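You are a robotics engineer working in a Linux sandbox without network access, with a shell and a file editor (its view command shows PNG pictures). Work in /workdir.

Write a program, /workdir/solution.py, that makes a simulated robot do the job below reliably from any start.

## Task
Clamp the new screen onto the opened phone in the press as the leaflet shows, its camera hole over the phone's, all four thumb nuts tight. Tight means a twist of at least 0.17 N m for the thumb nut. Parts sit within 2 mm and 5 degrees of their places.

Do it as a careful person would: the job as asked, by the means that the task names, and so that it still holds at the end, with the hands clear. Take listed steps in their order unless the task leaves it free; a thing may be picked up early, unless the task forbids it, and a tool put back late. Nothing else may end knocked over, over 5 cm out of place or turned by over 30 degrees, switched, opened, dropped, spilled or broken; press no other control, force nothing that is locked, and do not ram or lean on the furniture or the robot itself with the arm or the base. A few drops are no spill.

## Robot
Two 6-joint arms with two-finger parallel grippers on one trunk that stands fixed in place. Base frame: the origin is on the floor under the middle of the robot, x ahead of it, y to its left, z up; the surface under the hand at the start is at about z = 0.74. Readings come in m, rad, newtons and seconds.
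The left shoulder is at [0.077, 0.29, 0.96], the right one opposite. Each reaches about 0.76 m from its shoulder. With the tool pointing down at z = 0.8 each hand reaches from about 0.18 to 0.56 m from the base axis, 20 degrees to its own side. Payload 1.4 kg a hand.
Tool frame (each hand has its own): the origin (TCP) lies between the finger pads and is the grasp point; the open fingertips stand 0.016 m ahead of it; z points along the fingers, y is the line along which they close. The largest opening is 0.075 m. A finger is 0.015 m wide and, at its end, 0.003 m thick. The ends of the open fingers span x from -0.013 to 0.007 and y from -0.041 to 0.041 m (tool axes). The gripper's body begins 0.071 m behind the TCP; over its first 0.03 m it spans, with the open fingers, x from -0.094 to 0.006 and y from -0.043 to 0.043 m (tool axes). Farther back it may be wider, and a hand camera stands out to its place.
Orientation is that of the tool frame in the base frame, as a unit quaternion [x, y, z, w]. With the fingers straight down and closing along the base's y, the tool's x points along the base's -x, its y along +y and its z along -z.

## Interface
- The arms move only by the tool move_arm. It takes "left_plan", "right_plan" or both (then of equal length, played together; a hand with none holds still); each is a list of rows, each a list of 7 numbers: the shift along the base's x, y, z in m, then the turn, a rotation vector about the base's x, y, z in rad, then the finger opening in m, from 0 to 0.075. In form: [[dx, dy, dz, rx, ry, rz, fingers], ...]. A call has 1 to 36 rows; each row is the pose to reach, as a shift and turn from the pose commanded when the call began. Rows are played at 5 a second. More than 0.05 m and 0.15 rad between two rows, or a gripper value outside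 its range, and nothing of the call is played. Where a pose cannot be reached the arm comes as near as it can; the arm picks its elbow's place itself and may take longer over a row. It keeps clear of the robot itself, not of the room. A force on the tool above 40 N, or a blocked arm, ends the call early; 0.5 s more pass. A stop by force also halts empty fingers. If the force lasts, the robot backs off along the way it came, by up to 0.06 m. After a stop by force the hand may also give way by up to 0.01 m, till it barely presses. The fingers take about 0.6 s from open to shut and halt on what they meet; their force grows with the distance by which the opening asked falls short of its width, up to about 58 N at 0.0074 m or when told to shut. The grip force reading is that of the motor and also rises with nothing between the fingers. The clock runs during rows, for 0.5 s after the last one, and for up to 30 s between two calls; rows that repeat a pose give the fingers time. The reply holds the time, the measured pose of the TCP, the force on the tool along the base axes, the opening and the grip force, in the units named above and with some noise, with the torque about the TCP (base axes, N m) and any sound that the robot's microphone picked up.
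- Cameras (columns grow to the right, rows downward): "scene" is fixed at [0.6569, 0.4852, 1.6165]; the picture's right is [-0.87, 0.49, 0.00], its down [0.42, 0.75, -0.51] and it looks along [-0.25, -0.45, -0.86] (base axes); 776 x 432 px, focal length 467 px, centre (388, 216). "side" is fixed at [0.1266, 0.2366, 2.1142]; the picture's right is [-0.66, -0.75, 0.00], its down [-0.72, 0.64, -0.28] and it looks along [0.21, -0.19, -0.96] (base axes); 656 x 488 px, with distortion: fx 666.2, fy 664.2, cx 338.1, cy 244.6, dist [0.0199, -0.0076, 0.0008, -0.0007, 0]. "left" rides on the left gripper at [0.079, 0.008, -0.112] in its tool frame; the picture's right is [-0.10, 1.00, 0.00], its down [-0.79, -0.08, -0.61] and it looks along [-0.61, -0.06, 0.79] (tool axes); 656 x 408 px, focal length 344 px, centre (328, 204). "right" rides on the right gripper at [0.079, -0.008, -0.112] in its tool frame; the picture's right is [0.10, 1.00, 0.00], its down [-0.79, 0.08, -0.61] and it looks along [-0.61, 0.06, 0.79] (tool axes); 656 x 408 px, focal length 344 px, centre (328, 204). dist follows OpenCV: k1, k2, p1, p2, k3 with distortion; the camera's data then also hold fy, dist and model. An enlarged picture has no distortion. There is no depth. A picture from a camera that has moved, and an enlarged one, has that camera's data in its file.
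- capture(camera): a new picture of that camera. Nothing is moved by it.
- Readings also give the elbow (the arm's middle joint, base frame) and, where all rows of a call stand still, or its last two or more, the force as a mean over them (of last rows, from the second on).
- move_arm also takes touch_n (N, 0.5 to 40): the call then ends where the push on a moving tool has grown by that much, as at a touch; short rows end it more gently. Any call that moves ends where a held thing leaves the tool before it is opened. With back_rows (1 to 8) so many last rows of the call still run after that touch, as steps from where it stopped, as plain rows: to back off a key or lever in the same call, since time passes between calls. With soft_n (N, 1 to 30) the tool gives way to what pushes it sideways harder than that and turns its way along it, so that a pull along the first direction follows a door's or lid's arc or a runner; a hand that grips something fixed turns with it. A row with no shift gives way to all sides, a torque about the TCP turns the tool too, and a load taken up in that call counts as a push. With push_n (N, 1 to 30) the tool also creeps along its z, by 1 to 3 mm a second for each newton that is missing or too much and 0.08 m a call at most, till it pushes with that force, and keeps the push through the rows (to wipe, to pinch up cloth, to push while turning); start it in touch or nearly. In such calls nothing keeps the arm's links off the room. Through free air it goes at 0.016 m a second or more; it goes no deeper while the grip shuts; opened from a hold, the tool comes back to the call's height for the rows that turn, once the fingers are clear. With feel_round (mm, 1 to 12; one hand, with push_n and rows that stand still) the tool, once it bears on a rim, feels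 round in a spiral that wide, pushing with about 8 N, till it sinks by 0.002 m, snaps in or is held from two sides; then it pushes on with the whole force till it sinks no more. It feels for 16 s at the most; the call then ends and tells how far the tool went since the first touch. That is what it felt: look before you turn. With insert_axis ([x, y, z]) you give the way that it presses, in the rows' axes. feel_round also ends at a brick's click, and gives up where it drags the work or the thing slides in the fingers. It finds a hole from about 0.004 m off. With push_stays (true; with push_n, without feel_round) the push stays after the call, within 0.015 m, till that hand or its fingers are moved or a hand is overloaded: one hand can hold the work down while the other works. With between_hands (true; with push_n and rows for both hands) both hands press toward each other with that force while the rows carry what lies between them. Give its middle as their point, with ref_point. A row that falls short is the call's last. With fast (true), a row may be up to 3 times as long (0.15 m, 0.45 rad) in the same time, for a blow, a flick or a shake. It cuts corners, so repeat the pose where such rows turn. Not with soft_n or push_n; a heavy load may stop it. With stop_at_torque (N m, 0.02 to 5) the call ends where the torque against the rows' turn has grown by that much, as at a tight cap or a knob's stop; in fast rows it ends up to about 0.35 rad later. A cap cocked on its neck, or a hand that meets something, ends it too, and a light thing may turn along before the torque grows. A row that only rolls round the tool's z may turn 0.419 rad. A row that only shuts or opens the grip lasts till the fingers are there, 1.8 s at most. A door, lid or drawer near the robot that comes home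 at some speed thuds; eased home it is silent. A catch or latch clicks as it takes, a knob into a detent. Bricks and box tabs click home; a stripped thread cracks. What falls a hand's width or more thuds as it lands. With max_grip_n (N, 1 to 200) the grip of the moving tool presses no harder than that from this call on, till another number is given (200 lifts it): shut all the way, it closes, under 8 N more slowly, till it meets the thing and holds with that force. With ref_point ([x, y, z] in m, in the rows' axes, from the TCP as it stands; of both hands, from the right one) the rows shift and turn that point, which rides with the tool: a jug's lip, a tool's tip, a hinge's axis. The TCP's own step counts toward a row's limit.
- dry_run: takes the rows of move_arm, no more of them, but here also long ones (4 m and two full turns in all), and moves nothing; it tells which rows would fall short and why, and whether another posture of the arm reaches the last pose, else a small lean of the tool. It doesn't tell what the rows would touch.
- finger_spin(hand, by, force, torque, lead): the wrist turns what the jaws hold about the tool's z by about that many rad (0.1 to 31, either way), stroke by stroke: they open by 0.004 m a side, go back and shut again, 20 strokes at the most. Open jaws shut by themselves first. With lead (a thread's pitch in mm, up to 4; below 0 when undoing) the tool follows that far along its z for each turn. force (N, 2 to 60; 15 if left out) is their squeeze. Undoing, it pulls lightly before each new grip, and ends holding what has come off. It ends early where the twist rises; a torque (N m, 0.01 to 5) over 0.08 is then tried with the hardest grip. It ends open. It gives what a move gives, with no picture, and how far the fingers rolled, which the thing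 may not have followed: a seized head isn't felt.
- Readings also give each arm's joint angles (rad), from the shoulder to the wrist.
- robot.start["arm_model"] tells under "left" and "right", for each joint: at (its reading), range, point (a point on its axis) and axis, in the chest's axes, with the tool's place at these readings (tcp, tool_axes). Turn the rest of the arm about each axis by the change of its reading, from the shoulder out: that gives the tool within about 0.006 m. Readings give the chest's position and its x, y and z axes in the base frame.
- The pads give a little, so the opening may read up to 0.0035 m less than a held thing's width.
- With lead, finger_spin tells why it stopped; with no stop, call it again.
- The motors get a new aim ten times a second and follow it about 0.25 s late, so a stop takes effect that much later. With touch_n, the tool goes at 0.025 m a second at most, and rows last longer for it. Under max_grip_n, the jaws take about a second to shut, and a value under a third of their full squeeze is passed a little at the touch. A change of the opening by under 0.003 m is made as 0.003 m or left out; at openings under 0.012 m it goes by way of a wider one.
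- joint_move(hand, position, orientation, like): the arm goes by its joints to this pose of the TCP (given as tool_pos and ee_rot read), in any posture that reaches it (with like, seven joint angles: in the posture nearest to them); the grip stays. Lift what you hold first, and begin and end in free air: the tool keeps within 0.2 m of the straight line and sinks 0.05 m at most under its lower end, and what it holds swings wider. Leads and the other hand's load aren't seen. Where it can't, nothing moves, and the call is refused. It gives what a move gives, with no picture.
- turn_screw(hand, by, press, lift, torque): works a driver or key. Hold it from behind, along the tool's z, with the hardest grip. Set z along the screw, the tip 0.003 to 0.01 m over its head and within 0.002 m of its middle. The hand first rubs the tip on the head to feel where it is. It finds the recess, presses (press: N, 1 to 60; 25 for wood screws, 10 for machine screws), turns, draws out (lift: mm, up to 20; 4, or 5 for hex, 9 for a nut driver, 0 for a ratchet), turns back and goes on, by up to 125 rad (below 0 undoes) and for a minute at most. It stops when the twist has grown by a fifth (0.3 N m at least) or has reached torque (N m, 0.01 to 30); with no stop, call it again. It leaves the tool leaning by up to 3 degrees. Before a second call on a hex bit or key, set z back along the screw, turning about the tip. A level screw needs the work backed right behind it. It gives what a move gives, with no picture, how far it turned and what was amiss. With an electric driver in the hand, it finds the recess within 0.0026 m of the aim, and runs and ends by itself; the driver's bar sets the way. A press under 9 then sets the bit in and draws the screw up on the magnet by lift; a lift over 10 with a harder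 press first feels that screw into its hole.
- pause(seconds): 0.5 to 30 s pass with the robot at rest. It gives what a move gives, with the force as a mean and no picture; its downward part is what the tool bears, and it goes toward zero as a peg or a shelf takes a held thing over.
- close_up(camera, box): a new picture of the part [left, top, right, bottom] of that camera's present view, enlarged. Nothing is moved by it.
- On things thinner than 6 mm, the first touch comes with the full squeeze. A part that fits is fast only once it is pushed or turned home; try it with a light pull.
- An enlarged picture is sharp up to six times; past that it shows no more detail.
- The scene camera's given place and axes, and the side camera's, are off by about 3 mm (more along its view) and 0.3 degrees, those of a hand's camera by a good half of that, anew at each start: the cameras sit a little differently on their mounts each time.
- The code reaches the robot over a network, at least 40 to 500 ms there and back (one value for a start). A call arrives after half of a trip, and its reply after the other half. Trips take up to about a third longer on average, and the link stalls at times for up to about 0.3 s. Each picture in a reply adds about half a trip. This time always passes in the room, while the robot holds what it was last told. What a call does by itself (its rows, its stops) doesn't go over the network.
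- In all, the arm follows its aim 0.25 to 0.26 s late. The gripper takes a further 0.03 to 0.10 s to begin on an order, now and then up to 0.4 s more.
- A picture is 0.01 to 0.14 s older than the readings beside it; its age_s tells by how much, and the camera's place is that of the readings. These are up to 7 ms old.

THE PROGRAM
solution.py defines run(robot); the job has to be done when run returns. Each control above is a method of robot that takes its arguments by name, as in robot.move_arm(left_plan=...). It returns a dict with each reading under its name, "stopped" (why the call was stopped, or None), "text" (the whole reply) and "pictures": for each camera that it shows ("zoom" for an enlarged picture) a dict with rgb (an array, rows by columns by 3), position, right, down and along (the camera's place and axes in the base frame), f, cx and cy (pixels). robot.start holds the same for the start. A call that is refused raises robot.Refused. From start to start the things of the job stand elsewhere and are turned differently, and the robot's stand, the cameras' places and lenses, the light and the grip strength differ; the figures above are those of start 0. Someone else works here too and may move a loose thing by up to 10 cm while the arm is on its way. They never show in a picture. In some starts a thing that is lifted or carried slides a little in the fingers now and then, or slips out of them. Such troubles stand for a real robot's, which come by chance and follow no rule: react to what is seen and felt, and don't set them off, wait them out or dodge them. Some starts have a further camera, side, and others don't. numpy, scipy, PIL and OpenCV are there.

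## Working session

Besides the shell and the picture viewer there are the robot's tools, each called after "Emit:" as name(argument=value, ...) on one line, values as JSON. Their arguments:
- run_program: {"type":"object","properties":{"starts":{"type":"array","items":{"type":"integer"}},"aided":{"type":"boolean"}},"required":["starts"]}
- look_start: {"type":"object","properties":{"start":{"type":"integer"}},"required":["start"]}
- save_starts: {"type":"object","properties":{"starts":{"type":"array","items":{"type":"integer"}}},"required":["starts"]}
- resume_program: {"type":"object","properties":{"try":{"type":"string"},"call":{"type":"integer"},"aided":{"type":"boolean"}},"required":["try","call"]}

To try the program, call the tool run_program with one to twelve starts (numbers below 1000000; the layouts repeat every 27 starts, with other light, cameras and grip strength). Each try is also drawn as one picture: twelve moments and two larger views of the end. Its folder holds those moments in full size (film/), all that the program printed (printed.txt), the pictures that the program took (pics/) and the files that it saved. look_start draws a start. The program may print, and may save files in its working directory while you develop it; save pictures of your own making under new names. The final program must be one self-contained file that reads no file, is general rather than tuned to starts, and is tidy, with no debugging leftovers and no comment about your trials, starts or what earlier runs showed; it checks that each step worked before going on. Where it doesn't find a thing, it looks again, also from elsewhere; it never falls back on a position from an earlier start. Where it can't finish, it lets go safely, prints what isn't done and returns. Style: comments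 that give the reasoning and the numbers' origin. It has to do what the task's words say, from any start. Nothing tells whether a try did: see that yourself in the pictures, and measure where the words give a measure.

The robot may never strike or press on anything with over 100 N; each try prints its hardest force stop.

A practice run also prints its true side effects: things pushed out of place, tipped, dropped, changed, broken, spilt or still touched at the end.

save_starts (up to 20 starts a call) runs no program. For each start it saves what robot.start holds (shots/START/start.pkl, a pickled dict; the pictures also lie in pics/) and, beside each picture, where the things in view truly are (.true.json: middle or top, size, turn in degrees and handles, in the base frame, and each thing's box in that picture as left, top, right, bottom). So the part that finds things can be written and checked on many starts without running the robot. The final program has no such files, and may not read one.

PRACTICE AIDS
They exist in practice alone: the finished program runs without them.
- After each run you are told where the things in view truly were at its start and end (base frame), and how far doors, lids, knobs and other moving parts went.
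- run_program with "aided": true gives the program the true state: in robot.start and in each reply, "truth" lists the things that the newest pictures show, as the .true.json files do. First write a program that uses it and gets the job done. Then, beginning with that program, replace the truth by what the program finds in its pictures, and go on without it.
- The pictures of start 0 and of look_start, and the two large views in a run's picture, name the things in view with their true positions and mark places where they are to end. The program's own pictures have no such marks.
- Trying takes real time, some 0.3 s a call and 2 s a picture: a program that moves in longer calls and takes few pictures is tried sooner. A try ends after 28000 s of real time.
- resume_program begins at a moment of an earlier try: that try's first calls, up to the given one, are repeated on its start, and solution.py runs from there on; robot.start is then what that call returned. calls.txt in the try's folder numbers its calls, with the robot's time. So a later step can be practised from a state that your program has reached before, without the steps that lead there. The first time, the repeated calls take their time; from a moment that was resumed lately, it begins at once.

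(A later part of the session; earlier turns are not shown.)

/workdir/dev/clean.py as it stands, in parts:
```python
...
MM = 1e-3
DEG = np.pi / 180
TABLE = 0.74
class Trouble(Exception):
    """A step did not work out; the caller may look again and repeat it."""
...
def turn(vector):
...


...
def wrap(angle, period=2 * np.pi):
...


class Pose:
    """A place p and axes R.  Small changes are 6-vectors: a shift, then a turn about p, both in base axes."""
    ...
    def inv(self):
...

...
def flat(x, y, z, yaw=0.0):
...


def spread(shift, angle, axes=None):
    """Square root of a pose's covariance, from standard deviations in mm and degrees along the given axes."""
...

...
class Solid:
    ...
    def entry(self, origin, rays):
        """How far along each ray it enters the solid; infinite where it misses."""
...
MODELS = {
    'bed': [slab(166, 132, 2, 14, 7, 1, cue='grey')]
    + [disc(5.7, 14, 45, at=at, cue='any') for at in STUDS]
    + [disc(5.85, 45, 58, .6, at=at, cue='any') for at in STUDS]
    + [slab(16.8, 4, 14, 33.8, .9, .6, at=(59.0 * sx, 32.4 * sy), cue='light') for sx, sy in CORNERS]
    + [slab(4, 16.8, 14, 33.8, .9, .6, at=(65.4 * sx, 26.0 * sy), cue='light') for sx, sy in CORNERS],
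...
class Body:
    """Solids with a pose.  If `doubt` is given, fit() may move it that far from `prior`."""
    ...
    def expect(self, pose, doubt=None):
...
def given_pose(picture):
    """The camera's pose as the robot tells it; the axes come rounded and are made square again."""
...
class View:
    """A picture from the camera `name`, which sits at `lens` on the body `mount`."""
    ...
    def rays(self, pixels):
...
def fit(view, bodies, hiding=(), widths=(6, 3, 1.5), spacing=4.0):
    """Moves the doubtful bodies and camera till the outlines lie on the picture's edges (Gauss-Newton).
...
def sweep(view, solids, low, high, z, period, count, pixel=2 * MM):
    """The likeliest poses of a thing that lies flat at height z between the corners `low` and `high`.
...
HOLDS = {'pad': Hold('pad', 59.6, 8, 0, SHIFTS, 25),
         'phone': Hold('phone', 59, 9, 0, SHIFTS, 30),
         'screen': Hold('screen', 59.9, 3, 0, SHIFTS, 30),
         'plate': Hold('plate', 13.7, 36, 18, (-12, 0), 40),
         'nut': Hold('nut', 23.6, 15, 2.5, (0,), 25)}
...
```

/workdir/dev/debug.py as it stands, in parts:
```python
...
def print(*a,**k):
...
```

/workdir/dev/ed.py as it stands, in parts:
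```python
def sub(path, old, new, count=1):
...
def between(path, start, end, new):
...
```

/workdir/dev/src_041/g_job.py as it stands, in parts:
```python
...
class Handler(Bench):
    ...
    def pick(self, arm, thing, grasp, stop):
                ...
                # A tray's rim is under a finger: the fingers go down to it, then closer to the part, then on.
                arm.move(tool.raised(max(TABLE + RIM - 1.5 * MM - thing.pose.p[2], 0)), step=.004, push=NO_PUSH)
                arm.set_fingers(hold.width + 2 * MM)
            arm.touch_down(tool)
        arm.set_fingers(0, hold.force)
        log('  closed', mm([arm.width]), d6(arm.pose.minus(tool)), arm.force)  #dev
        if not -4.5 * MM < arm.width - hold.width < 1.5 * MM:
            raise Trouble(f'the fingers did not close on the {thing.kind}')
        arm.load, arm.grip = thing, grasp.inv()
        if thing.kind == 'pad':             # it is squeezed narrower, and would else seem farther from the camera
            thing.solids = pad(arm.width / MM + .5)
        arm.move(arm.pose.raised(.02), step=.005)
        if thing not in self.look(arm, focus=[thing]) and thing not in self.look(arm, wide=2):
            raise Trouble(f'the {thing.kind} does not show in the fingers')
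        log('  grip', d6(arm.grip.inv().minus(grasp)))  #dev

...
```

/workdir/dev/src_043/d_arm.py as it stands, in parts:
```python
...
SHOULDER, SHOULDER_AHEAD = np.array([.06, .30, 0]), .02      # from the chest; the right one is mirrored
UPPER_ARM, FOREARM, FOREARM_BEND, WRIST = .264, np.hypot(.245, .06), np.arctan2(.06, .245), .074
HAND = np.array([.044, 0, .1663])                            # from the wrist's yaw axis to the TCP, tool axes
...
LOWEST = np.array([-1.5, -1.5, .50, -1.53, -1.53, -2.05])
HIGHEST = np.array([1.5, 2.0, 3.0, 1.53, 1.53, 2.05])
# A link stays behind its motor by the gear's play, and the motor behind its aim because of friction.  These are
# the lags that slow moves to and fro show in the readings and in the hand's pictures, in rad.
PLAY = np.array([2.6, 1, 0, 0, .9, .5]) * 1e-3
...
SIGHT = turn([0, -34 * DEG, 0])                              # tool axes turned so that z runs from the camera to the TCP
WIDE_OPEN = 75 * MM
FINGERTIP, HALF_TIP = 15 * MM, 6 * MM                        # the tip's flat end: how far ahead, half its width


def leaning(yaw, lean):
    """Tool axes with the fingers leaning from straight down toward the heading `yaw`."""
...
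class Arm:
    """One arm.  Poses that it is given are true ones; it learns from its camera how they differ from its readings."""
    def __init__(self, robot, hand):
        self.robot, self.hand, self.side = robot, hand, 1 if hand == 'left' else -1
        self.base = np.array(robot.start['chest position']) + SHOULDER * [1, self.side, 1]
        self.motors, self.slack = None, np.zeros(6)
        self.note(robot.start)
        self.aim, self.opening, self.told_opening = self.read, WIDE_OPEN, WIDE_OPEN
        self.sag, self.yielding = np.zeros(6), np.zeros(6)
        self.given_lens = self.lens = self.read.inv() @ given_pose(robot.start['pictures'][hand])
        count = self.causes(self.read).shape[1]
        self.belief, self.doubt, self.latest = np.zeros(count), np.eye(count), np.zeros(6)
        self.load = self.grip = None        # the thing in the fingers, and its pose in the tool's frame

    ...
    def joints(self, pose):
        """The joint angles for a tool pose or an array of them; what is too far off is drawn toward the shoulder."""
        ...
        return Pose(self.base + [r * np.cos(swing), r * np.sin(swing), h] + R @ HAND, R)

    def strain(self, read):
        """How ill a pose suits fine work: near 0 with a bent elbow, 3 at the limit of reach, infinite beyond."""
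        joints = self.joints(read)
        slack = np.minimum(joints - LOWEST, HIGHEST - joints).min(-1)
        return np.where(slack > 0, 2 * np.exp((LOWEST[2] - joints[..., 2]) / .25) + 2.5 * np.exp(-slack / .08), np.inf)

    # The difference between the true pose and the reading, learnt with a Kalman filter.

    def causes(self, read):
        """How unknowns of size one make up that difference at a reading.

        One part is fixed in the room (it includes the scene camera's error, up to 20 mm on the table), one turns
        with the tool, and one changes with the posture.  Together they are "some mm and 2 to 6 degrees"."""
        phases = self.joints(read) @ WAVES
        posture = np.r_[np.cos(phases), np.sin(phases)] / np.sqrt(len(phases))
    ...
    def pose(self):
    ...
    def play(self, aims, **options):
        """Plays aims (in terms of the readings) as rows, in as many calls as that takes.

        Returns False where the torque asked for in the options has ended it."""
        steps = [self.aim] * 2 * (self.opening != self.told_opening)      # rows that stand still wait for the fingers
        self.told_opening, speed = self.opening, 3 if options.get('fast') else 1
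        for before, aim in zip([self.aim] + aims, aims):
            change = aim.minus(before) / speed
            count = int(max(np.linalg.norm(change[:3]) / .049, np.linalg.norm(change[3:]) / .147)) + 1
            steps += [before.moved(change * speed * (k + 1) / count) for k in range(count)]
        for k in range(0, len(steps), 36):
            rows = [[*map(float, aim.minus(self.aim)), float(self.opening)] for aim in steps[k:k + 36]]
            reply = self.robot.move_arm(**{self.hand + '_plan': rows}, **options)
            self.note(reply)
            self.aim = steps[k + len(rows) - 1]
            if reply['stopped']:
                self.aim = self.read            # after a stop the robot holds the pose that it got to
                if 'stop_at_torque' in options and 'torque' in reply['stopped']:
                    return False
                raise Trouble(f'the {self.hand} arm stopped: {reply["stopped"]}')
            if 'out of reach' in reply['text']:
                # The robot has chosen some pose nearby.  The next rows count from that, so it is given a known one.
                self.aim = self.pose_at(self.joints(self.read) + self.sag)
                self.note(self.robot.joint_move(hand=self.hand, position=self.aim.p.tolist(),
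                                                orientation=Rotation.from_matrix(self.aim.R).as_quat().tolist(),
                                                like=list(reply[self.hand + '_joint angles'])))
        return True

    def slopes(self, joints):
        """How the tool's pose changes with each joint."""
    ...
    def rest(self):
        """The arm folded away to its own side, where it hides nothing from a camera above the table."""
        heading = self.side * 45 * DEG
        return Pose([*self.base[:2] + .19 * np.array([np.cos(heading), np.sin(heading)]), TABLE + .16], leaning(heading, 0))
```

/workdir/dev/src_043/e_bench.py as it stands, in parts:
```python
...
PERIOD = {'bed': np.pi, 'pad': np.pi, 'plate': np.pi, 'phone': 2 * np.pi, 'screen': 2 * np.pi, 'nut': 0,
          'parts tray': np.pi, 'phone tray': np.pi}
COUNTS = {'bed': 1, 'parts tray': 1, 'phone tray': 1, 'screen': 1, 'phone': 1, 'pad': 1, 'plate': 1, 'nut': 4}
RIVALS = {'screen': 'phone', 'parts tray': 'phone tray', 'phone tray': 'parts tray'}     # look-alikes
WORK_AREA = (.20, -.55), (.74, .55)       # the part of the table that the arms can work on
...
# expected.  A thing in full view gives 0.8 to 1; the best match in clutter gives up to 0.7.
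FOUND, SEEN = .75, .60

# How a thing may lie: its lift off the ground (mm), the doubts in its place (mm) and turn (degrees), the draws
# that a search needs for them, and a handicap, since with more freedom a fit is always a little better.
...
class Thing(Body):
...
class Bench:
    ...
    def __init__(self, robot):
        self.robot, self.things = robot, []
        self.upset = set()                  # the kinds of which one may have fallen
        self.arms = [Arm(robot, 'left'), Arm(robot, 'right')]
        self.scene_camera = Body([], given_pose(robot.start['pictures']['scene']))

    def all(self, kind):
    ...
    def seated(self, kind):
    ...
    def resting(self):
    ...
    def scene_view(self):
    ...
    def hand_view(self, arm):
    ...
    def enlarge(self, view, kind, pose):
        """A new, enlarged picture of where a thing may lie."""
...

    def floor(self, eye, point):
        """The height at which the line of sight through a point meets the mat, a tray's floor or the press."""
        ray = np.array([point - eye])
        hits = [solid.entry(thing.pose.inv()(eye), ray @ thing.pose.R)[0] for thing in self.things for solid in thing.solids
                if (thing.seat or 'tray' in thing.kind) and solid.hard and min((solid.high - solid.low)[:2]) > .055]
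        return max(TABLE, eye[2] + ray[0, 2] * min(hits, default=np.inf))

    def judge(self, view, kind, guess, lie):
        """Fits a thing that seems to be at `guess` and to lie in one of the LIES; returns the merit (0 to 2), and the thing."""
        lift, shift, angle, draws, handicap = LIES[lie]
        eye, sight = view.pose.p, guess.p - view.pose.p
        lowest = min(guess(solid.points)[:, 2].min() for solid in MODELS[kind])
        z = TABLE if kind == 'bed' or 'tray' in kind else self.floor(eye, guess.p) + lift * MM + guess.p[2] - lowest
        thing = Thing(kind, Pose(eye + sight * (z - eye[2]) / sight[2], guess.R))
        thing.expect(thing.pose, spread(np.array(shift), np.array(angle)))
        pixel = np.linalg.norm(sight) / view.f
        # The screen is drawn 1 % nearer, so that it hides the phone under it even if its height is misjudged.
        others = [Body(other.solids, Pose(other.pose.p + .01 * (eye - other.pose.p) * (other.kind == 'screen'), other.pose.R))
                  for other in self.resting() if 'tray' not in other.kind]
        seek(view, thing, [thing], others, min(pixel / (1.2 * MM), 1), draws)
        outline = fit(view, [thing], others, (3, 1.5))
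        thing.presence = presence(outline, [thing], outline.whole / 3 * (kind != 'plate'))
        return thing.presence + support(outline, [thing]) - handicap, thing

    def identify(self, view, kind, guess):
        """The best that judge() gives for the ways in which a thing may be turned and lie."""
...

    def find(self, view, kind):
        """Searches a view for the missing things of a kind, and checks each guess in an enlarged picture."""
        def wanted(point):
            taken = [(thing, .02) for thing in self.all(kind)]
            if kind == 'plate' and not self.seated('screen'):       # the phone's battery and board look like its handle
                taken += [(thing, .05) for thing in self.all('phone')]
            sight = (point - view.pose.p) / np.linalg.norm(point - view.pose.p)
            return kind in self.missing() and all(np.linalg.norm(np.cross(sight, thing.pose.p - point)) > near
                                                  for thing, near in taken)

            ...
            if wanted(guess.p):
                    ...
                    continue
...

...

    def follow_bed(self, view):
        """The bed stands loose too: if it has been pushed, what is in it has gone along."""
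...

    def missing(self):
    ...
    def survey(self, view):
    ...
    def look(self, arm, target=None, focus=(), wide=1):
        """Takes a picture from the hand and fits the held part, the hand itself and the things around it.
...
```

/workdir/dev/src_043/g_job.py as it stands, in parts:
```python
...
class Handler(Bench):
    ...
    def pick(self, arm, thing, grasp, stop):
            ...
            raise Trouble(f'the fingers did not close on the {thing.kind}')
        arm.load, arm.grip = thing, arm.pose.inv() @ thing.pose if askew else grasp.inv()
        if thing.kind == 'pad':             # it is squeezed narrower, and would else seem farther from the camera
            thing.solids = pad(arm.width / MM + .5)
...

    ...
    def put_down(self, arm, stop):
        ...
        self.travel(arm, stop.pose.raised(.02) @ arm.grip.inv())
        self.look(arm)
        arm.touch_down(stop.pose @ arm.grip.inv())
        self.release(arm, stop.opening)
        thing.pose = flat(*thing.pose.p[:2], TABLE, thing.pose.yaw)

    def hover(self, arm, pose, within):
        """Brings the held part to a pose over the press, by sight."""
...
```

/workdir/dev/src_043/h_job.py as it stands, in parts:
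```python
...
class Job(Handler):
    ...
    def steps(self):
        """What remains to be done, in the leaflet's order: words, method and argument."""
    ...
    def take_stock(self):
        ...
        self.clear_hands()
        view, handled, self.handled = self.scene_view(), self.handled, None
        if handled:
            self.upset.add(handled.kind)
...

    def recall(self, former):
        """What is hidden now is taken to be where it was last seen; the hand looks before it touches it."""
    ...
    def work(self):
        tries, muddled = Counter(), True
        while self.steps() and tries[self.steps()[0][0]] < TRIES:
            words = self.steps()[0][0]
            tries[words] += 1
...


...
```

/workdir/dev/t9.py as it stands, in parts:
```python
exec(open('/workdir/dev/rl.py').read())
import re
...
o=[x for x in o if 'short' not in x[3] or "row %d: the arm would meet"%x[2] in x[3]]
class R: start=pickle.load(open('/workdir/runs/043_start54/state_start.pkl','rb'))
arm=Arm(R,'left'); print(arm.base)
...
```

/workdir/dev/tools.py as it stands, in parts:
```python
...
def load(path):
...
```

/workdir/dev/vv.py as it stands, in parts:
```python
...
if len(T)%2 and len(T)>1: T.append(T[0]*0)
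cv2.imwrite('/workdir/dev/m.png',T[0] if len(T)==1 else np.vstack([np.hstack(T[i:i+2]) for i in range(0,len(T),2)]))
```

```bash
cd /workdir; python3 - <<'EOF'
exec(open('/workdir/dev/ed.py').read())
sub('d_arm.py','''WIDE_OPEN = 75 * MM
''','''WIDE_OPEN = 75 * MM
# Balls round the fingers, the gripper's body and the camera, as x, y, z in the tool's frame and radius.
HAND_BALLS = np.array([[0, 0, -.01, .04], [-.044, 0, -.085, .085], [.085, 0, -.12, .03]])
BEAM = np.array([.16, .43, .86])                             # the front upper corner of the beam under the shoulders
''')
sub('d_arm.py','''        slack = np.minimum(joints - LOWEST, HIGHEST - joints).min(-1)
        return np.where(slack > 0, 2''','''        slack = np.minimum(joints - LOWEST, HIGHEST - joints).min(-1)
        for *middle, radius in HAND_BALLS:
            apart = np.linalg.norm(np.maximum(abs(read.p + read.R @ middle) - BEAM, 0), axis=-1)
            slack = np.where(apart > radius + .01, slack, 0)
        return np.where(slack > 0, 2''')
sub('d_arm.py','''    # The difference between the true pose and the reading''','''    def hides(self, read, eye, points):
        """Which of the points the arm hides from an eye when it is at a reading; its links are 0.12 m thick."""
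        swing, upper, elbow = self.joints(read)[:3]
        ways = turn([0, 0, swing]) @ [turn([0, angle, 0])[:, 2] for angle in (np.pi / 2, upper, upper + elbow - FOREARM_BEND)][0], 0
        return ways

    # The difference between the true pose and the reading''')
between('d_arm.py','    def hides(self','    # The difference between the true pose','''    def hides(self, read, eye, points):
        """Which of the points the arm hides from an eye when it is at a reading.  Its links are 0.12 m thick."""
        swing, upper, elbow = self.joints(read)[:3]
        links = [length * turn([0, 0, swing]) @ [np.sin(angle), 0, np.cos(angle)] for length, angle in
                 [(SHOULDER_AHEAD, np.pi / 2), (UPPER_ARM, upper), (FOREARM, upper + elbow - FOREARM_BEND)]]
        knots = [*self.base + np.cumsum(links, 0), read(-HAND)]
        middles = np.vstack([read(HAND_BALLS[:, :3])] + [np.linspace(*ends, 6) for ends in zip(knots, knots[1:])]) - eye
        radii = np.r_[HAND_BALLS[:, 3], [.06] * 18]
        sights = np.reshape(points - eye, (-1, 3))
        ahead = sights @ middles.T / np.linalg.norm(sights, axis=1, keepdims=True)
        return ((ahead > radii) & ((middles ** 2).sum(1) - ahead ** 2 < radii ** 2)).any(1)

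''')
EOF
cat > dev/t10.py <<'EOF'
exec(open('/workdir/dev/rl.py').read())
import json,re
def shade(view,arms,reads):
    im=view.rgb[...,::-1].astype(np.uint8).copy(); h,w=im.shape[:2]
    px=np.dstack(np.meshgrid(np.arange(0,w,2),np.arange(0,h,2))).reshape(-1,2); P=view.pose.p+view.rays(px)
    m=np.any([a.hides(r,view.pose.p,P) for a,r in zip(arms,reads)],0).reshape(h//2,w//2).astype(np.uint8); m=cv2.resize(m,(w,h),interpolation=0)
    cv2.drawContours(im,cv2.findContours(m,cv2.RETR_LIST,cv2.CHAIN_APPROX_NONE)[0],-1,(0,0,255),1); return cv2.resize(im,(776,432))
T=[]
for run,cam in [('043_start55','scene'),('043_start54','scene'),('043_start58','scene'),('043_start58','left')]:
    class R: start=pickle.load(open('/workdir/runs/%s/state_start.pkl'%run,'rb'))
    arms=[Arm(R,'left'),Arm(R,'right')]; p=R.start['pictures'][cam]
    T.append(shade(View(p,Body([],given_pose(p))),arms,[a.read for a in arms]))
    if len(T)==1:
        p=load('/workdir/runs/%s/pics/006_scene.png'%run); T.append(shade(View(p,Body([],given_pose(p))),arms,[a.rest for a in arms]))
T.append(T[0]*0)
cv2.imwrite('/workdir/dev/m.png',np.vstack([np.hstack(T[i:i+2]) for i in (0,2,4)]))
cams={}
for f in glob.glob('/workdir/runs/*/pics/000_scene.json')+glob.glob('/workdir/shots/*/pics/000_scene.json'):
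    m=re.search(r'start(\d+)/',f) or re.search(r'shots/(\d+)/',f); cams[int(m.group(1))]=np.array(json.load(open(f))['position'])
G=np.array([[x,y,TABLE] for x in np.arange(.28,.66,.02) for y in np.arange(-.38,.39,.02)])
opts=[(hd,r,z) for hd in (0,20,45,65,83) for r in (.19,.28) for z in (.16,.26)]
def rest(a,hd,r,z):
    hd=a.side*hd*DEG; return Pose([*a.base[:2]+r*np.array([np.cos(hd),np.sin(hd)]),TABLE+z],leaning(hd,0))
print([(o,round(float(arms[0].strain(rest(arms[0],*o))),1)) for o in opts])
for s in sorted(cams):
    a=arms[0] if cams[s][1]>0 else arms[1]; v=[a.hides(rest(a,*o),cams[s],G).mean() for o in opts]
    if v[opts.index((45,.19,.16))]>.02: print(s,cams[s],' '.join('%2.0f'%(100*x) for x in v))
EOF
python3 dev/t10.py
```

```text
[((0, 0.19, 0.16), 0.0), ((0, 0.19, 0.26), 0.5), ((0, 0.28, 0.16), 0.0), ((0, 0.28, 0.26), 0.6), ((20, 0.19, 0.16), 0.0), ((20, 0.19, 0.26), 0.5), ((20, 0.28, 0.16), 0.0), ((20, 0.28, 0.26), 0.6), ((45, 0.19, 0.16), 0.0), ((45, 0.19, 0.26), 0.5), ((45, 0.28, 0.16), 0.0), ((45, 0.28, 0.26), 0.6), ((65, 0.19, 0.16), 0.0), ((65, 0.19, 0.26), 0.5), ((65, 0.28, 0.16), 0.0), ((65, 0.28, 0.26), 0.6), ((83, 0.19, 0.16), 1.3), ((83, 0.19, 0.26), 1.3), ((83, 0.28, 0.16), 1.3), ((83, 0.28, 0.26), 1.3)]
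3 [ 0.23 -0.78  1.32] 40 30 52 32 47 44 70 57 28 32 85 90  0  0  5 24  0  0  0  0
6 [ 0.31 -0.84  1.45] 24 21 50 43 23 22 64 61  2  3 19 39  0  0  0  0  0  0  0  0
8 [ 0.15 -0.53  1.65] 25 42 41 49 18 33 31 41  4  9  5 10  0  0  0  0  0  0  0  0
11 [ 0.28 -0.73  1.38] 33 29 58 48 34 34 81 73  5  9 29 70  0  0  0  0  0  0  0  0
12 [ 0.26 -0.62  1.43] 41 43 72 63 30 54 68 90  4 15 13 49  0  0  0  0  0  0  0  0
17 [ 0.17 -0.58  1.65] 25 43 43 53 19 34 33 46  4 11  6 13  0  0  0  0  0  0  0  0
38 [ 0.3  -0.75  1.36] 28 24 54 46 29 29 76 71  3  4 28 55  0  0  0  0  0  0  0  0
41 [-0.04 -0.84  1.61] 67 59 65 52 71 72 78 66 59 85 78 84 35 64 50 76 13 29 18 33
45 [ 0.15 -0.66  1.65] 31 53 52 62 26 45 44 58  8 19 14 28  0  1  0  2  0  0  0  0
55 [ 0.01 -0.65  1.34] 61 47 49 32 74 51 62 42 91 81 79 65 99 97 99 90 54 96 76 100
58 [ 0.16 -0.59  1.67] 25 42 43 52 19 34 33 46  5 11  7 14  0  0  0  0  0  0  0  0
```

View /workdir/dev/m.png

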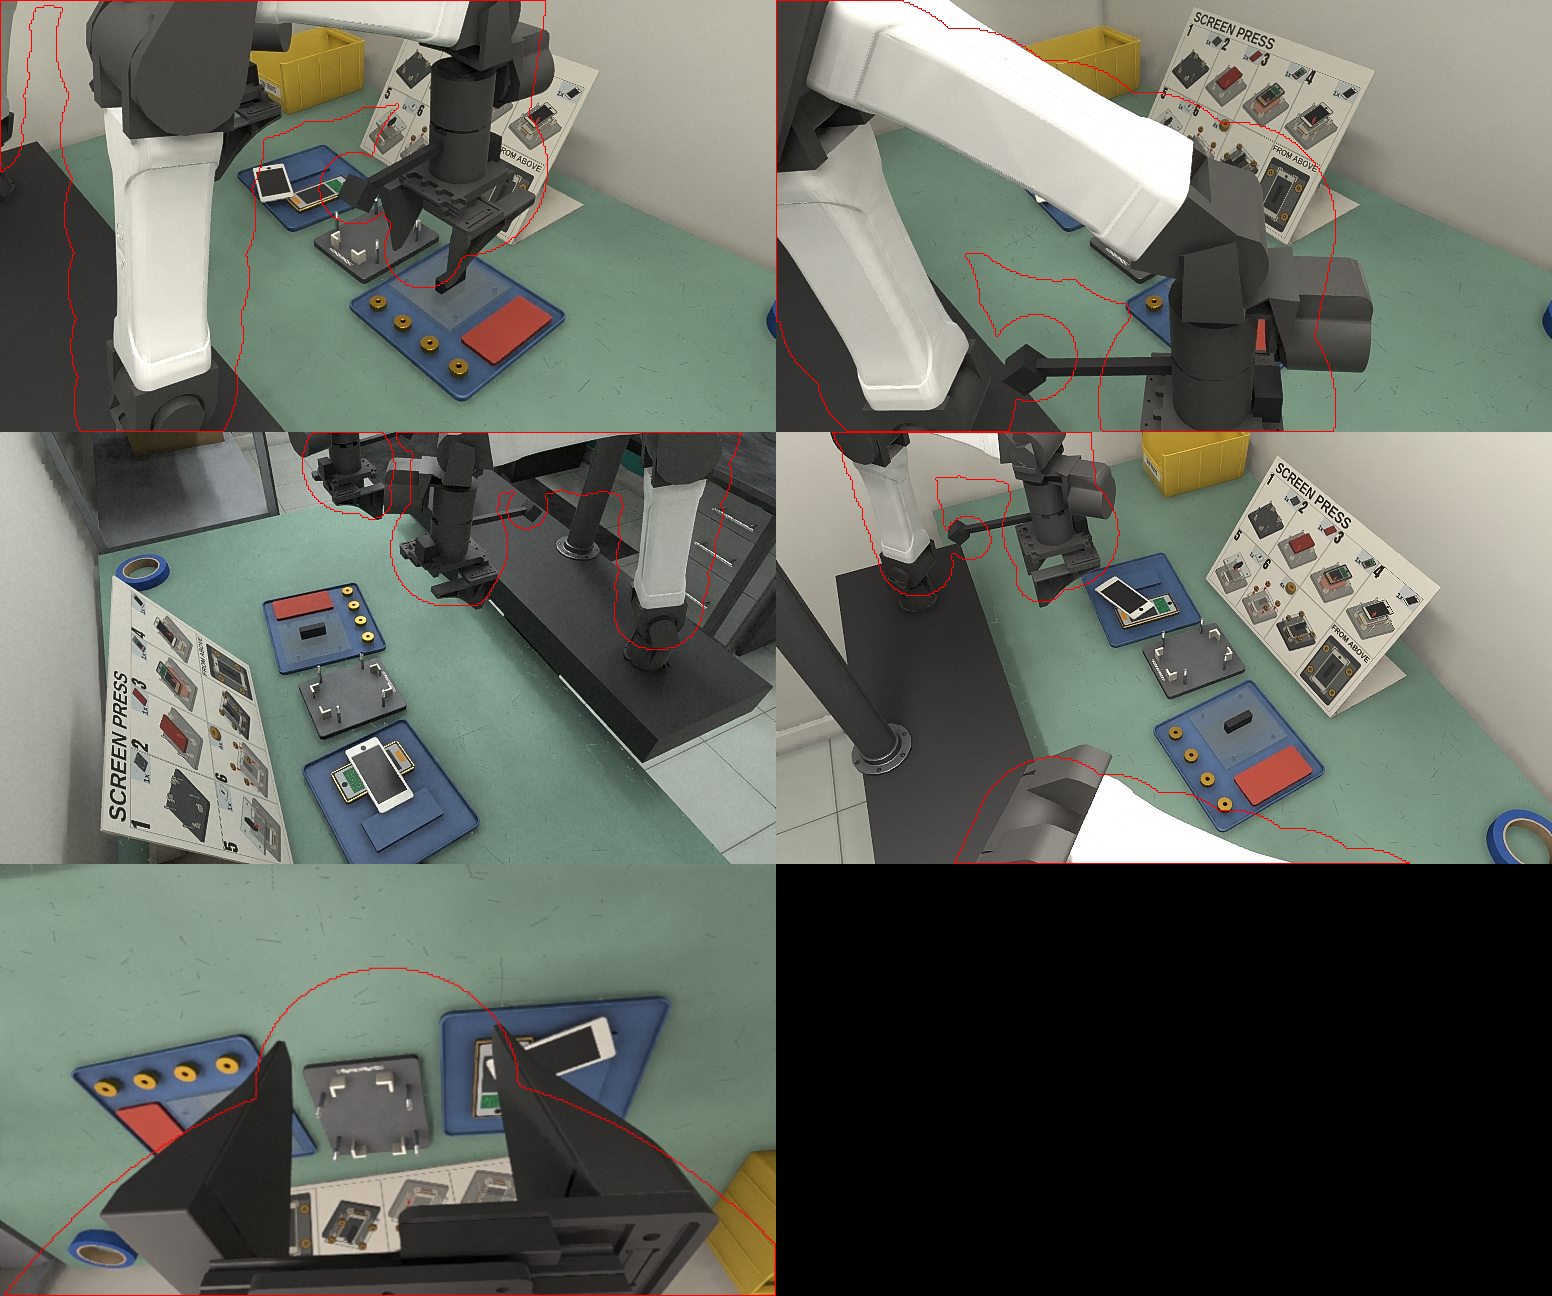

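```bash
cd /workdir; python3 - <<'EOF'
exec(open('/workdir/dev/ed.py').read())
between('d_arm.py','    def hides(self','    # The difference between the true pose','')
sub('d_arm.py','''HAND_BALLS = np.array([[0, 0, -.01, .04], [-.044, 0, -.085, .085], [.085, 0, -.12, .03]])
BEAM = np.array([.16, .43, .86])                             # the front upper corner of the beam under the shoulders
''','''HAND_BALLS = [(0, 0, -.01, .05), (-.044, 0, -.085, .095), (.085, 0, -.12, .04)]
BEAM = np.array([.16, .43, .86])                             # front upper corner of the robot's body, mapped with dry_run
''')
sub('d_arm.py','''            apart = np.linalg.norm(np.maximum(abs(read.p + read.R @ middle) - BEAM, 0), axis=-1)
            slack = np.where(apart > radius + .01, slack, 0)
''','''            slack = slack * (np.linalg.norm(np.maximum(abs(read.p + read.R @ middle) - BEAM, 0), axis=-1) > radius)
''')
sub('d_arm.py','heading = self.side * 45 * DEG','heading = self.side * 60 * DEG')
sub('d_arm.py','where it hides nothing from a camera above the table','where it hides little from a camera above the table')
sub('d_arm.py','''                                                like=list(reply[self.hand + '_joint angles'])))
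''','''                                                like=list(reply[self.hand + '_joint angles'])))
                if steps[k + 36:]:
                    raise Trouble(f'the {self.hand} arm does not reach that far')
''')
sub('e_bench.py',"""'screen': 1, 'phone': 1, 'pad': 1, 'plate': 1, 'nut': 4}""","""'screen': 1, 'phone': 1, 'plate': 1, 'pad': 1, 'nut': 4}""")
sub('e_bench.py','''FOUND, SEEN = .75, .60
''','''FOUND, SEEN = .75, .60
SURE = 1.3                                # the merit (see judge) that clutter does not reach; a thing in full view has 1.4 to 1.9
''')
sub('e_bench.py','''        self.upset = set()                  # the kinds of which one may have fallen
''','''        self.upset = set()                  # the kinds of which one may have fallen
        self.hunches = []                   # what searches have come upon: merit, view and thing
''')
between('e_bench.py','    def floor(self','    def judge(self','''    def floor(self, eye, point, fallen):
        """The height at which the line of sight through a point meets the mat, a tray's floor or the press, or
        for a thing that has `fallen`, any other flat part."""
        ray = np.array([point - eye])
        hits = [solid.entry(thing.pose.inv()(eye), ray @ thing.pose.R)[0] for thing in self.things for solid in thing.solids
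                if (fallen or thing.seat or 'tray' in thing.kind) and solid.hard and min((solid.high - solid.low)[:2]) > .055]
        return max(TABLE, eye[2] + ray[0, 2] * min(hits, default=np.inf))

''')
sub('e_bench.py','''        z = TABLE if kind == 'bed' or 'tray' in kind else self.floor(eye, guess.p) + lift * MM + guess.p[2] - lowest
''','''        z = self.floor(eye, guess.p, kind in self.upset) + lift * MM + guess.p[2] - lowest if kind in HOLDS else TABLE
''')
between('e_bench.py','    def find(self','    def follow_bed(self','''    def wanted(self, view, kind, point):
        """Whether a thing of this kind is missing, and no known thing explains what a view shows at a point."""
        taken = [(thing, .02) for thing in self.all(kind)]
        if kind == 'plate' and not self.seated('screen'):       # the phone's battery and board look like its handle
            taken += [(thing, .05) for thing in self.all('phone')]
        sight = (point - view.pose.p) / np.linalg.norm(point - view.pose.p)
        return kind in self.missing() and all(np.linalg.norm(np.cross(sight, thing.pose.p - point)) > near for thing, near in taken)

    def find(self, view, kind):
        """Searches a view for the missing things of a kind, and checks each guess in an enlarged picture."""
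        z = TABLE + {'screen': 11, 'bed': 0, 'parts tray': 0, 'phone tray': 0}.get(kind, 4) * MM
        for guess in sweep(view, MODELS[kind], *WORK_AREA, z, PERIOD[kind], COUNTS[kind] + 3):
            if self.wanted(view, kind, guess.p):
                near = self.enlarge(view, kind, guess)
                merit, thing = self.identify(near, kind, guess)
                if thing.presence > FOUND and (kind not in RIVALS or self.identify(near, RIVALS[kind], thing.pose)[0] < merit):
                    # The screen's hole is 15 % of its outline; if that may be hidden, its ends may be mixed up.
                    self.hunches.append((merit - .5 * (kind == 'screen' and thing.presence < .9), near, thing))
                    self.trust(SURE + .2)           # with that good a match, the other guesses need no check
        self.trust(SURE)

    def trust(self, least):
        """Takes the best hunches for what is missing, down to that merit."""
        for merit, view, thing in sorted(self.hunches, key=lambda hunch: -hunch[0]):
            if merit > least and self.wanted(view, thing.kind, thing.pose.p):
                if thing.kind == 'bed':
                    # A camera's place is least certain along its view; the bed's size in the picture corrects that.
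                    view.mount.expect(view.mount.pose, spread(np.array([.01, .01, 6]), .001, view.pose.R))
                    fit(view, [thing], self.resting(), (3, 1.5))
                    view.mount.doubt = None
                    # Both of the bed's ends look alike; the leaflet has the camera holes at the far one.
                    thing = Thing('bed', flat(*thing.pose.p[:2], TABLE, wrap(thing.pose.yaw, np.pi)))
                self.things.append(thing)

''')
sub('h_job.py','''        view, handled, self.handled = self.scene_view(), self.handled, None
''','''        view, handled = self.scene_view(), self.handled
        self.handled, self.hunches = None, []
''')
sub('h_job.py','''                    self.look(arm)
                    self.survey(self.hand_view(arm))
                    self.survey(self.scene_view())
        self.recall(former)
''','''                    self.look(arm)
                    self.survey(self.scene_view())
                    self.survey(self.hand_view(arm))
        self.trust(0)
        self.recall(former)
''')
sub('h_job.py','''        tries, muddled = Counter(), True
''','''        tries, muddled = Counter(), True
        self.survey(self.scene_view())      # parked arms may hide what shows now
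''')
sub('g_job.py','''        arm.load, arm.grip = thing, arm.pose.inv() @ thing.pose if askew else grasp.inv()
''','''        arm.load, arm.grip = thing, grasp.inv()
        if askew:                           # the hand may have stopped short, but the fingers centre and square the part
            lies, middle = arm.pose.inv() @ thing.pose, thing.solids[0].centre
            axes = turn(np.cross(lies.R @ (grasp.R[:, 1] * [1, 1, 0]), [0, 1, 0])) @ lies.R
            arm.grip = Pose(lies(middle) * [1, 0, 1] - axes @ middle, axes)
''')
EOF
grep -n "def zoom" -A8 src/e_bench.py | head -12; grep -n "admit" -r src dev/*.py | grep -v clean
```

```text
82:    def zoom(self, view, points, margin, most):
83-        """A new picture of the part of a view that holds the points, enlarged `most` times at the most."""
84-        pixels = np.clip(view.project(points)[0], 0, view.size)
85-        half = view.size / 2 * np.clip(((np.ptp(pixels, axis=0) + 2 * margin) / view.size).max(), 1 / most, 1)
86-        middle = np.clip((pixels.min(0) + pixels.max(0)) / 2, half, view.size - half)
87-        box = [float(edge) for edge in (*(middle - half), *(middle + half))]
88-        return View(self.robot.close_up(camera=view.name, box=box)['pictures']['zoom'], view.mount, view.lens)
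89-
90-    # Finding things anywhere on the table.
dev/pres4.py:18:            if all(np.linalg.norm(e[4].pose.p-k[4].pose.p)>.02 for k in kept): kept.append(e); B.admit(e[3],e[4]) if kind in('bed','parts tray','phone tray','screen') else 0
```

```bash
cd /workdir; python3 -c "print([s for s in range(57,300) if s%27<20 and s!=58][:100])"; du -sh shots runs; df -h . | tail -1
```

```text
[57, 59, 60, 61, 62, 63, 64, 65, 66, 67, 68, 69, 70, 71, 72, 73, 81, 82, 83, 84, 85, 86, 87, 88, 89, 90, 91, 92, 93, 94, 95, 96, 97, 98, 99, 100, 108, 109, 110, 111, 112, 113, 114, 115, 116, 117, 118, 119, 120, 121, 122, 123, 124, 125, 126, 127, 135, 136, 137, 138, 139, 140, 141, 142, 143, 144, 145, 146, 147, 148, 149, 150, 151, 152, 153, 154, 162, 163, 164, 165, 166, 167, 168, 169, 170, 171, 172, 173, 174, 175, 176, 177, 178, 179, 180, 181, 189, 190, 191, 192]
202M	shots
13G	runs
/dev/vda        252G   14G   68G  17% /
```

Emit:
save_starts(starts=[57,59,60,61,62,63,64,65,66,67,68,69,70,71,72,73,81,82,83,84])

```text
shots/57: start.pkl, pics/000_scene.true.json, pics/000_right.true.json, pics/000_left.true.json, pics/000_side.true.json
shots/59: start.pkl, pics/000_scene.true.json, pics/000_right.true.json, pics/000_left.true.json, pics/000_side.true.json
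shots/60: start.pkl, pics/000_scene.true.json, pics/000_right.true.json, pics/000_left.true.json, pics/000_side.true.json
shots/61: start.pkl, pics/000_scene.true.json, pics/000_right.true.json, pics/000_left.true.json, pics/000_side.true.json
shots/62: start.pkl, pics/000_scene.true.json, pics/000_right.true.json, pics/000_left.true.json, pics/000_side.true.json
shots/63: start.pkl, pics/000_scene.true.json, pics/000_right.true.json, pics/000_left.true.json, pics/000_side.true.json
shots/64: start.pkl, pics/000_scene.true.json, pics/000_right.true.json, pics/000_left.true.json, pics/000_side.true.json
shots/65: start.pkl, pics/000_scene.true.json, pics/000_right.true.json, pics/000_left.true.json, pics/000_side.true.json
shots/66: start.pkl, pics/000_scene.true.json, pics/000_right.true.json, pics/000_left.true.json, pics/000_side.true.json
shots/67: start.pkl, pics/000_scene.true.json, pics/000_right.true.json, pics/000_left.true.json, pics/000_side.true.json
shots/68: start.pkl, pics/000_scene.true.json, pics/000_right.true.json, pics/000_left.true.json, pics/000_side.true.json
shots/69: start.pkl, pics/000_scene.true.json, pics/000_right.true.json, pics/000_left.true.json, pics/000_side.true.json
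shots/70: start.pkl, pics/000_scene.true.json, pics/000_right.true.json, pics/000_left.true.json, pics/000_side.true.json
shots/71: start.pkl, pics/000_scene.true.json, pics/000_right.true.json, pics/000_left.true.json, pics/000_side.true.json
shots/72: start.pkl, pics/000_scene.true.json, pics/000_right.true.json, pics/000_left.true.json, pics/000_side.true.json
shots/73: start.pkl, pics/000_scene.true.json, pics/000_right.true.json, pics/000_left.true.json, pics/000_side.true.json
shots/81: start.pkl, pics/000_scene.true.json, pics/000_right.true.json, pics/000_left.true.json, pics/000_side.true.json
shots/82: start.pkl, pics/000_scene.true.json, pics/000_right.true.json, pics/000_left.true.json, pics/000_side.true.json
shots/83: start.pkl, pics/000_scene.true.json, pics/000_right.true.json, pics/000_left.true.json, pics/000_side.true.json
shots/84: start.pkl, pics/000_scene.true.json, pics/000_right.true.json, pics/000_left.true.json, pics/000_side.true.json
```

Emit:
save_starts(starts=[85,86,87,88,89,90,91,92,93,94,95,96,97,98,99,100,108,109,110,111])

```text
shots/85: start.pkl, pics/000_scene.true.json, pics/000_right.true.json, pics/000_left.true.json, pics/000_side.true.json
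shots/86: start.pkl, pics/000_scene.true.json, pics/000_right.true.json, pics/000_left.true.json, pics/000_side.true.json
shots/87: start.pkl, pics/000_scene.true.json, pics/000_right.true.json, pics/000_left.true.json, pics/000_side.true.json
shots/88: start.pkl, pics/000_scene.true.json, pics/000_right.true.json, pics/000_left.true.json, pics/000_side.true.json
shots/89: start.pkl, pics/000_scene.true.json, pics/000_right.true.json, pics/000_left.true.json, pics/000_side.true.json
shots/90: start.pkl, pics/000_scene.true.json, pics/000_right.true.json, pics/000_left.true.json, pics/000_side.true.json
shots/91: start.pkl, pics/000_scene.true.json, pics/000_right.true.json, pics/000_left.true.json, pics/000_side.true.json
shots/92: start.pkl, pics/000_scene.true.json, pics/000_right.true.json, pics/000_left.true.json, pics/000_side.true.json
shots/93: start.pkl, pics/000_scene.true.json, pics/000_right.true.json, pics/000_left.true.json, pics/000_side.true.json
shots/94: start.pkl, pics/000_scene.true.json, pics/000_right.true.json, pics/000_left.true.json, pics/000_side.true.json
shots/95: start.pkl, pics/000_scene.true.json, pics/000_right.true.json, pics/000_left.true.json, pics/000_side.true.json
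shots/96: start.pkl, pics/000_scene.true.json, pics/000_right.true.json, pics/000_left.true.json, pics/000_side.true.json
shots/97: start.pkl, pics/000_scene.true.json, pics/000_right.true.json, pics/000_left.true.json, pics/000_side.true.json
shots/98: start.pkl, pics/000_scene.true.json, pics/000_right.true.json, pics/000_left.true.json, pics/000_side.true.json
shots/99: start.pkl, pics/000_scene.true.json, pics/000_right.true.json, pics/000_left.true.json, pics/000_side.true.json
shots/100: start.pkl, pics/000_scene.true.json, pics/000_right.true.json, pics/000_left.true.json, pics/000_side.true.json
shots/108: start.pkl, pics/000_scene.true.json, pics/000_right.true.json, pics/000_left.true.json, pics/000_side.true.json
shots/109: start.pkl, pics/000_scene.true.json, pics/000_right.true.json, pics/000_left.true.json, pics/000_side.true.json
shots/110: start.pkl, pics/000_scene.true.json, pics/000_right.true.json, pics/000_left.true.json, pics/000_side.true.json
shots/111: start.pkl, pics/000_scene.true.json, pics/000_right.true.json, pics/000_left.true.json, pics/000_side.true.json
```

Emit:
save_starts(starts=[112,113,114,115,116,117,118,119,120,121,122,123,124,125,126,127,135,136,137,138])

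```text
shots/112: start.pkl, pics/000_scene.true.json, pics/000_right.true.json, pics/000_left.true.json, pics/000_side.true.json
shots/113: start.pkl, pics/000_scene.true.json, pics/000_right.true.json, pics/000_left.true.json, pics/000_side.true.json
shots/114: start.pkl, pics/000_scene.true.json, pics/000_right.true.json, pics/000_left.true.json, pics/000_side.true.json
shots/115: start.pkl, pics/000_scene.true.json, pics/000_right.true.json, pics/000_left.true.json, pics/000_side.true.json
shots/116: start.pkl, pics/000_scene.true.json, pics/000_right.true.json, pics/000_left.true.json, pics/000_side.true.json
shots/117: start.pkl, pics/000_scene.true.json, pics/000_right.true.json, pics/000_left.true.json, pics/000_side.true.json
shots/118: start.pkl, pics/000_scene.true.json, pics/000_right.true.json, pics/000_left.true.json, pics/000_side.true.json
shots/119: start.pkl, pics/000_scene.true.json, pics/000_right.true.json, pics/000_left.true.json, pics/000_side.true.json
shots/120: start.pkl, pics/000_scene.true.json, pics/000_right.true.json, pics/000_left.true.json, pics/000_side.true.json
shots/121: start.pkl, pics/000_scene.true.json, pics/000_right.true.json, pics/000_left.true.json, pics/000_side.true.json
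shots/122: start.pkl, pics/000_scene.true.json, pics/000_right.true.json, pics/000_left.true.json, pics/000_side.true.json
shots/123: start.pkl, pics/000_scene.true.json, pics/000_right.true.json, pics/000_left.true.json, pics/000_side.true.json
shots/124: start.pkl, pics/000_scene.true.json, pics/000_right.true.json, pics/000_left.true.json, pics/000_side.true.json
shots/125: start.pkl, pics/000_scene.true.json, pics/000_right.true.json, pics/000_left.true.json, pics/000_side.true.json
shots/126: start.pkl, pics/000_scene.true.json, pics/000_right.true.json, pics/000_left.true.json, pics/000_side.true.json
shots/127: start.pkl, pics/000_scene.true.json, pics/000_right.true.json, pics/000_left.true.json, pics/000_side.true.json
shots/135: start.pkl, pics/000_scene.true.json, pics/000_right.true.json, pics/000_left.true.json, pics/000_side.true.json
shots/136: start.pkl, pics/000_scene.true.json, pics/000_right.true.json, pics/000_left.true.json, pics/000_side.true.json
shots/137: start.pkl, pics/000_scene.true.json, pics/000_right.true.json, pics/000_left.true.json, pics/000_side.true.json
shots/138: start.pkl, pics/000_scene.true.json, pics/000_right.true.json, pics/000_left.true.json, pics/000_side.true.json
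```

```bash
cd /workdir; python3 - <<'EOF'
import json,glob,re,os,cv2,numpy as np
S=sorted(int(d.split('/')[-1]) for d in glob.glob('shots/*') if int(d.split('/')[-1])>=57)
T=[]
for s in S:
    d=json.load(open('shots/%d/pics/000_scene.json'%s)); im=cv2.imread('shots/%d/pics/000_scene.png'%s)
    t=json.load(open('shots/%d/pics/000_scene.true.json'%s))
    print(s,[round(x,2) for x in d['position']],round(d['f']),im.shape[:2],'mean',im.mean((0,1)).round(),end=' | ' if len(T)%2==0 else '\n')
    im=cv2.resize(im,(320,178),interpolation=cv2.INTER_AREA); cv2.putText(im,str(s),(3,15),0,.55,(0,255,255),2); T.append(im)
cv2.imwrite('dev/m.png',np.vstack([np.hstack(T[i:i+6]) for i in range(0,60,6)]))
EOF
```

```text
57 [0.08, -1.04, 1.5] 594 (432, 776) mean [128. 145. 142.] | 59 [0.36, -0.55, 1.51] 475 (432, 776) mean [120. 130. 124.]
60 [0.27, 0.58, 1.44] 483 (432, 776) mean [85. 86. 80.] | 61 [0.69, 0.54, 1.43] 555 (432, 776) mean [100. 112. 107.]
62 [0.83, -0.31, 1.58] 463 (432, 776) mean [118. 128. 123.] | 63 [0.76, -0.58, 1.46] 471 (432, 776) mean [125. 134. 123.]
64 [0.68, -0.75, 1.42] 474 (432, 776) mean [ 89. 100.  96.] | 65 [0.03, 0.01, 1.51] 280 (432, 776) mean [145. 153. 146.]
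66 [0.48, -1.0, 1.53] 594 (432, 776) mean [132. 147. 148.] | 67 [0.36, -0.8, 1.49] 594 (432, 776) mean [120. 133. 133.]
68 [0.77, 0.45, 1.57] 505 (432, 776) mean [116. 117. 106.] | 69 [0.64, 0.59, 1.51] 502 (432, 776) mean [103. 114. 112.]
70 [0.66, 0.48, 1.56] 489 (432, 776) mean [81. 91. 91.] | 71 [0.02, -0.01, 1.49] 311 (432, 776) mean [90. 93. 90.]
72 [0.36, 0.42, 1.52] 476 (432, 776) mean [104. 114. 110.] | 73 [0.77, 0.4, 1.58] 497 (432, 776) mean [104. 113. 109.]
81 [0.59, -0.64, 1.62] 594 (432, 776) mean [104. 115. 110.] | 82 [0.01, -0.94, 1.6] 594 (432, 776) mean [114. 122. 118.]
83 [0.64, -0.51, 1.62] 428 (432, 776) mean [120. 134. 126.] | 84 [0.26, 0.43, 1.57] 464 (432, 776) mean [106. 113. 110.]
85 [0.35, -0.71, 1.33] 594 (432, 776) mean [ 95. 108. 104.] | 86 [0.25, 0.49, 1.61] 525 (432, 776) mean [150. 162. 155.]
87 [0.39, -0.92, 1.36] 594 (432, 776) mean [110. 120. 115.] | 88 [0.7, -0.63, 1.57] 529 (432, 776) mean [103. 115. 111.]
89 [0.32, 0.55, 1.57] 502 (432, 776) mean [112. 126. 128.] | 90 [0.26, 0.56, 1.52] 492 (432, 776) mean [115. 123. 120.]
91 [-0.09, 0.46, 1.8] 594 (432, 776) mean [102. 112. 110.] | 92 [0.12, -0.98, 1.57] 594 (432, 776) mean [108. 126. 132.]
93 [0.8, -0.42, 1.55] 459 (432, 776) mean [103. 117. 117.] | 94 [0.23, -0.64, 1.62] 594 (432, 776) mean [107. 115. 107.]
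95 [0.27, 0.54, 1.53] 457 (432, 776) mean [102. 113. 112.] | 96 [0.65, 0.59, 1.49] 499 (432, 776) mean [109. 118. 111.]
97 [0.73, -0.56, 1.48] 460 (432, 776) mean [105. 109. 102.] | 98 [0.32, -0.48, 1.59] 495 (432, 776) mean [111. 123. 126.]
99 [0.51, -0.91, 1.5] 575 (432, 776) mean [104. 118. 118.] | 100 [0.66, 0.46, 1.58] 540 (432, 776) mean [ 98. 104.  98.]
108 [-0.06, -0.7, 1.36] 594 (432, 776) mean [114. 119. 113.] | 109 [0.53, -0.83, 1.47] 553 (432, 776) mean [ 97. 106. 104.]
110 [0.82, -0.42, 1.59] 461 (432, 776) mean [108. 119. 117.] | 111 [0.22, -0.61, 1.65] 576 (432, 776) mean [120. 123. 113.]
112 [0.78, -0.38, 1.56] 460 (432, 776) mean [109. 125. 121.] | 113 [0.67, -0.43, 1.59] 443 (432, 776) mean [108. 117. 111.]
114 [0.21, -0.72, 1.55] 594 (432, 776) mean [107. 117. 110.] | 115 [0.61, -0.62, 1.45] 480 (432, 776) mean [114. 127. 130.]
116 [0.09, 0.63, 1.38] 564 (432, 776) mean [88. 93. 83.] | 117 [0.33, -0.7, 1.36] 516 (432, 776) mean [84. 92. 90.]
118 [0.77, -0.6, 1.52] 448 (432, 776) mean [116. 128. 116.] | 119 [0.23, -0.64, 1.64] 547 (432, 776) mean [120. 127. 120.]
120 [0.09, -0.43, 1.67] 387 (432, 776) mean [118. 128. 129.] | 121 [0.5, -0.63, 1.42] 480 (432, 776) mean [109. 120. 117.]
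122 [0.19, 0.54, 1.5] 478 (432, 776) mean [100. 116. 116.] | 123 [0.5, -0.48, 1.58] 460 (432, 776) mean [130. 148. 147.]
124 [0.62, -0.9, 1.7] 594 (432, 776) mean [ 98. 110. 106.] | 125 [0.27, 0.56, 1.49] 470 (432, 776) mean [115. 130. 126.]
126 [-0.13, -1.35, 1.76] 594 (432, 776) mean [115. 129. 134.] | 127 [0.31, -0.63, 1.43] 557 (432, 776) mean [114. 118. 111.]
135 [0.52, -0.59, 1.45] 506 (432, 776) mean [ 98. 109. 109.] | 136 [0.78, -0.75, 1.48] 555 (432, 776) mean [113. 127. 128.]
137 [0.68, -0.74, 1.36] 471 (432, 776) mean [ 90. 100.  97.] | 138 [0.82, -0.41, 1.58] 468 (432, 776) mean [ 88. 100.  95.]
```

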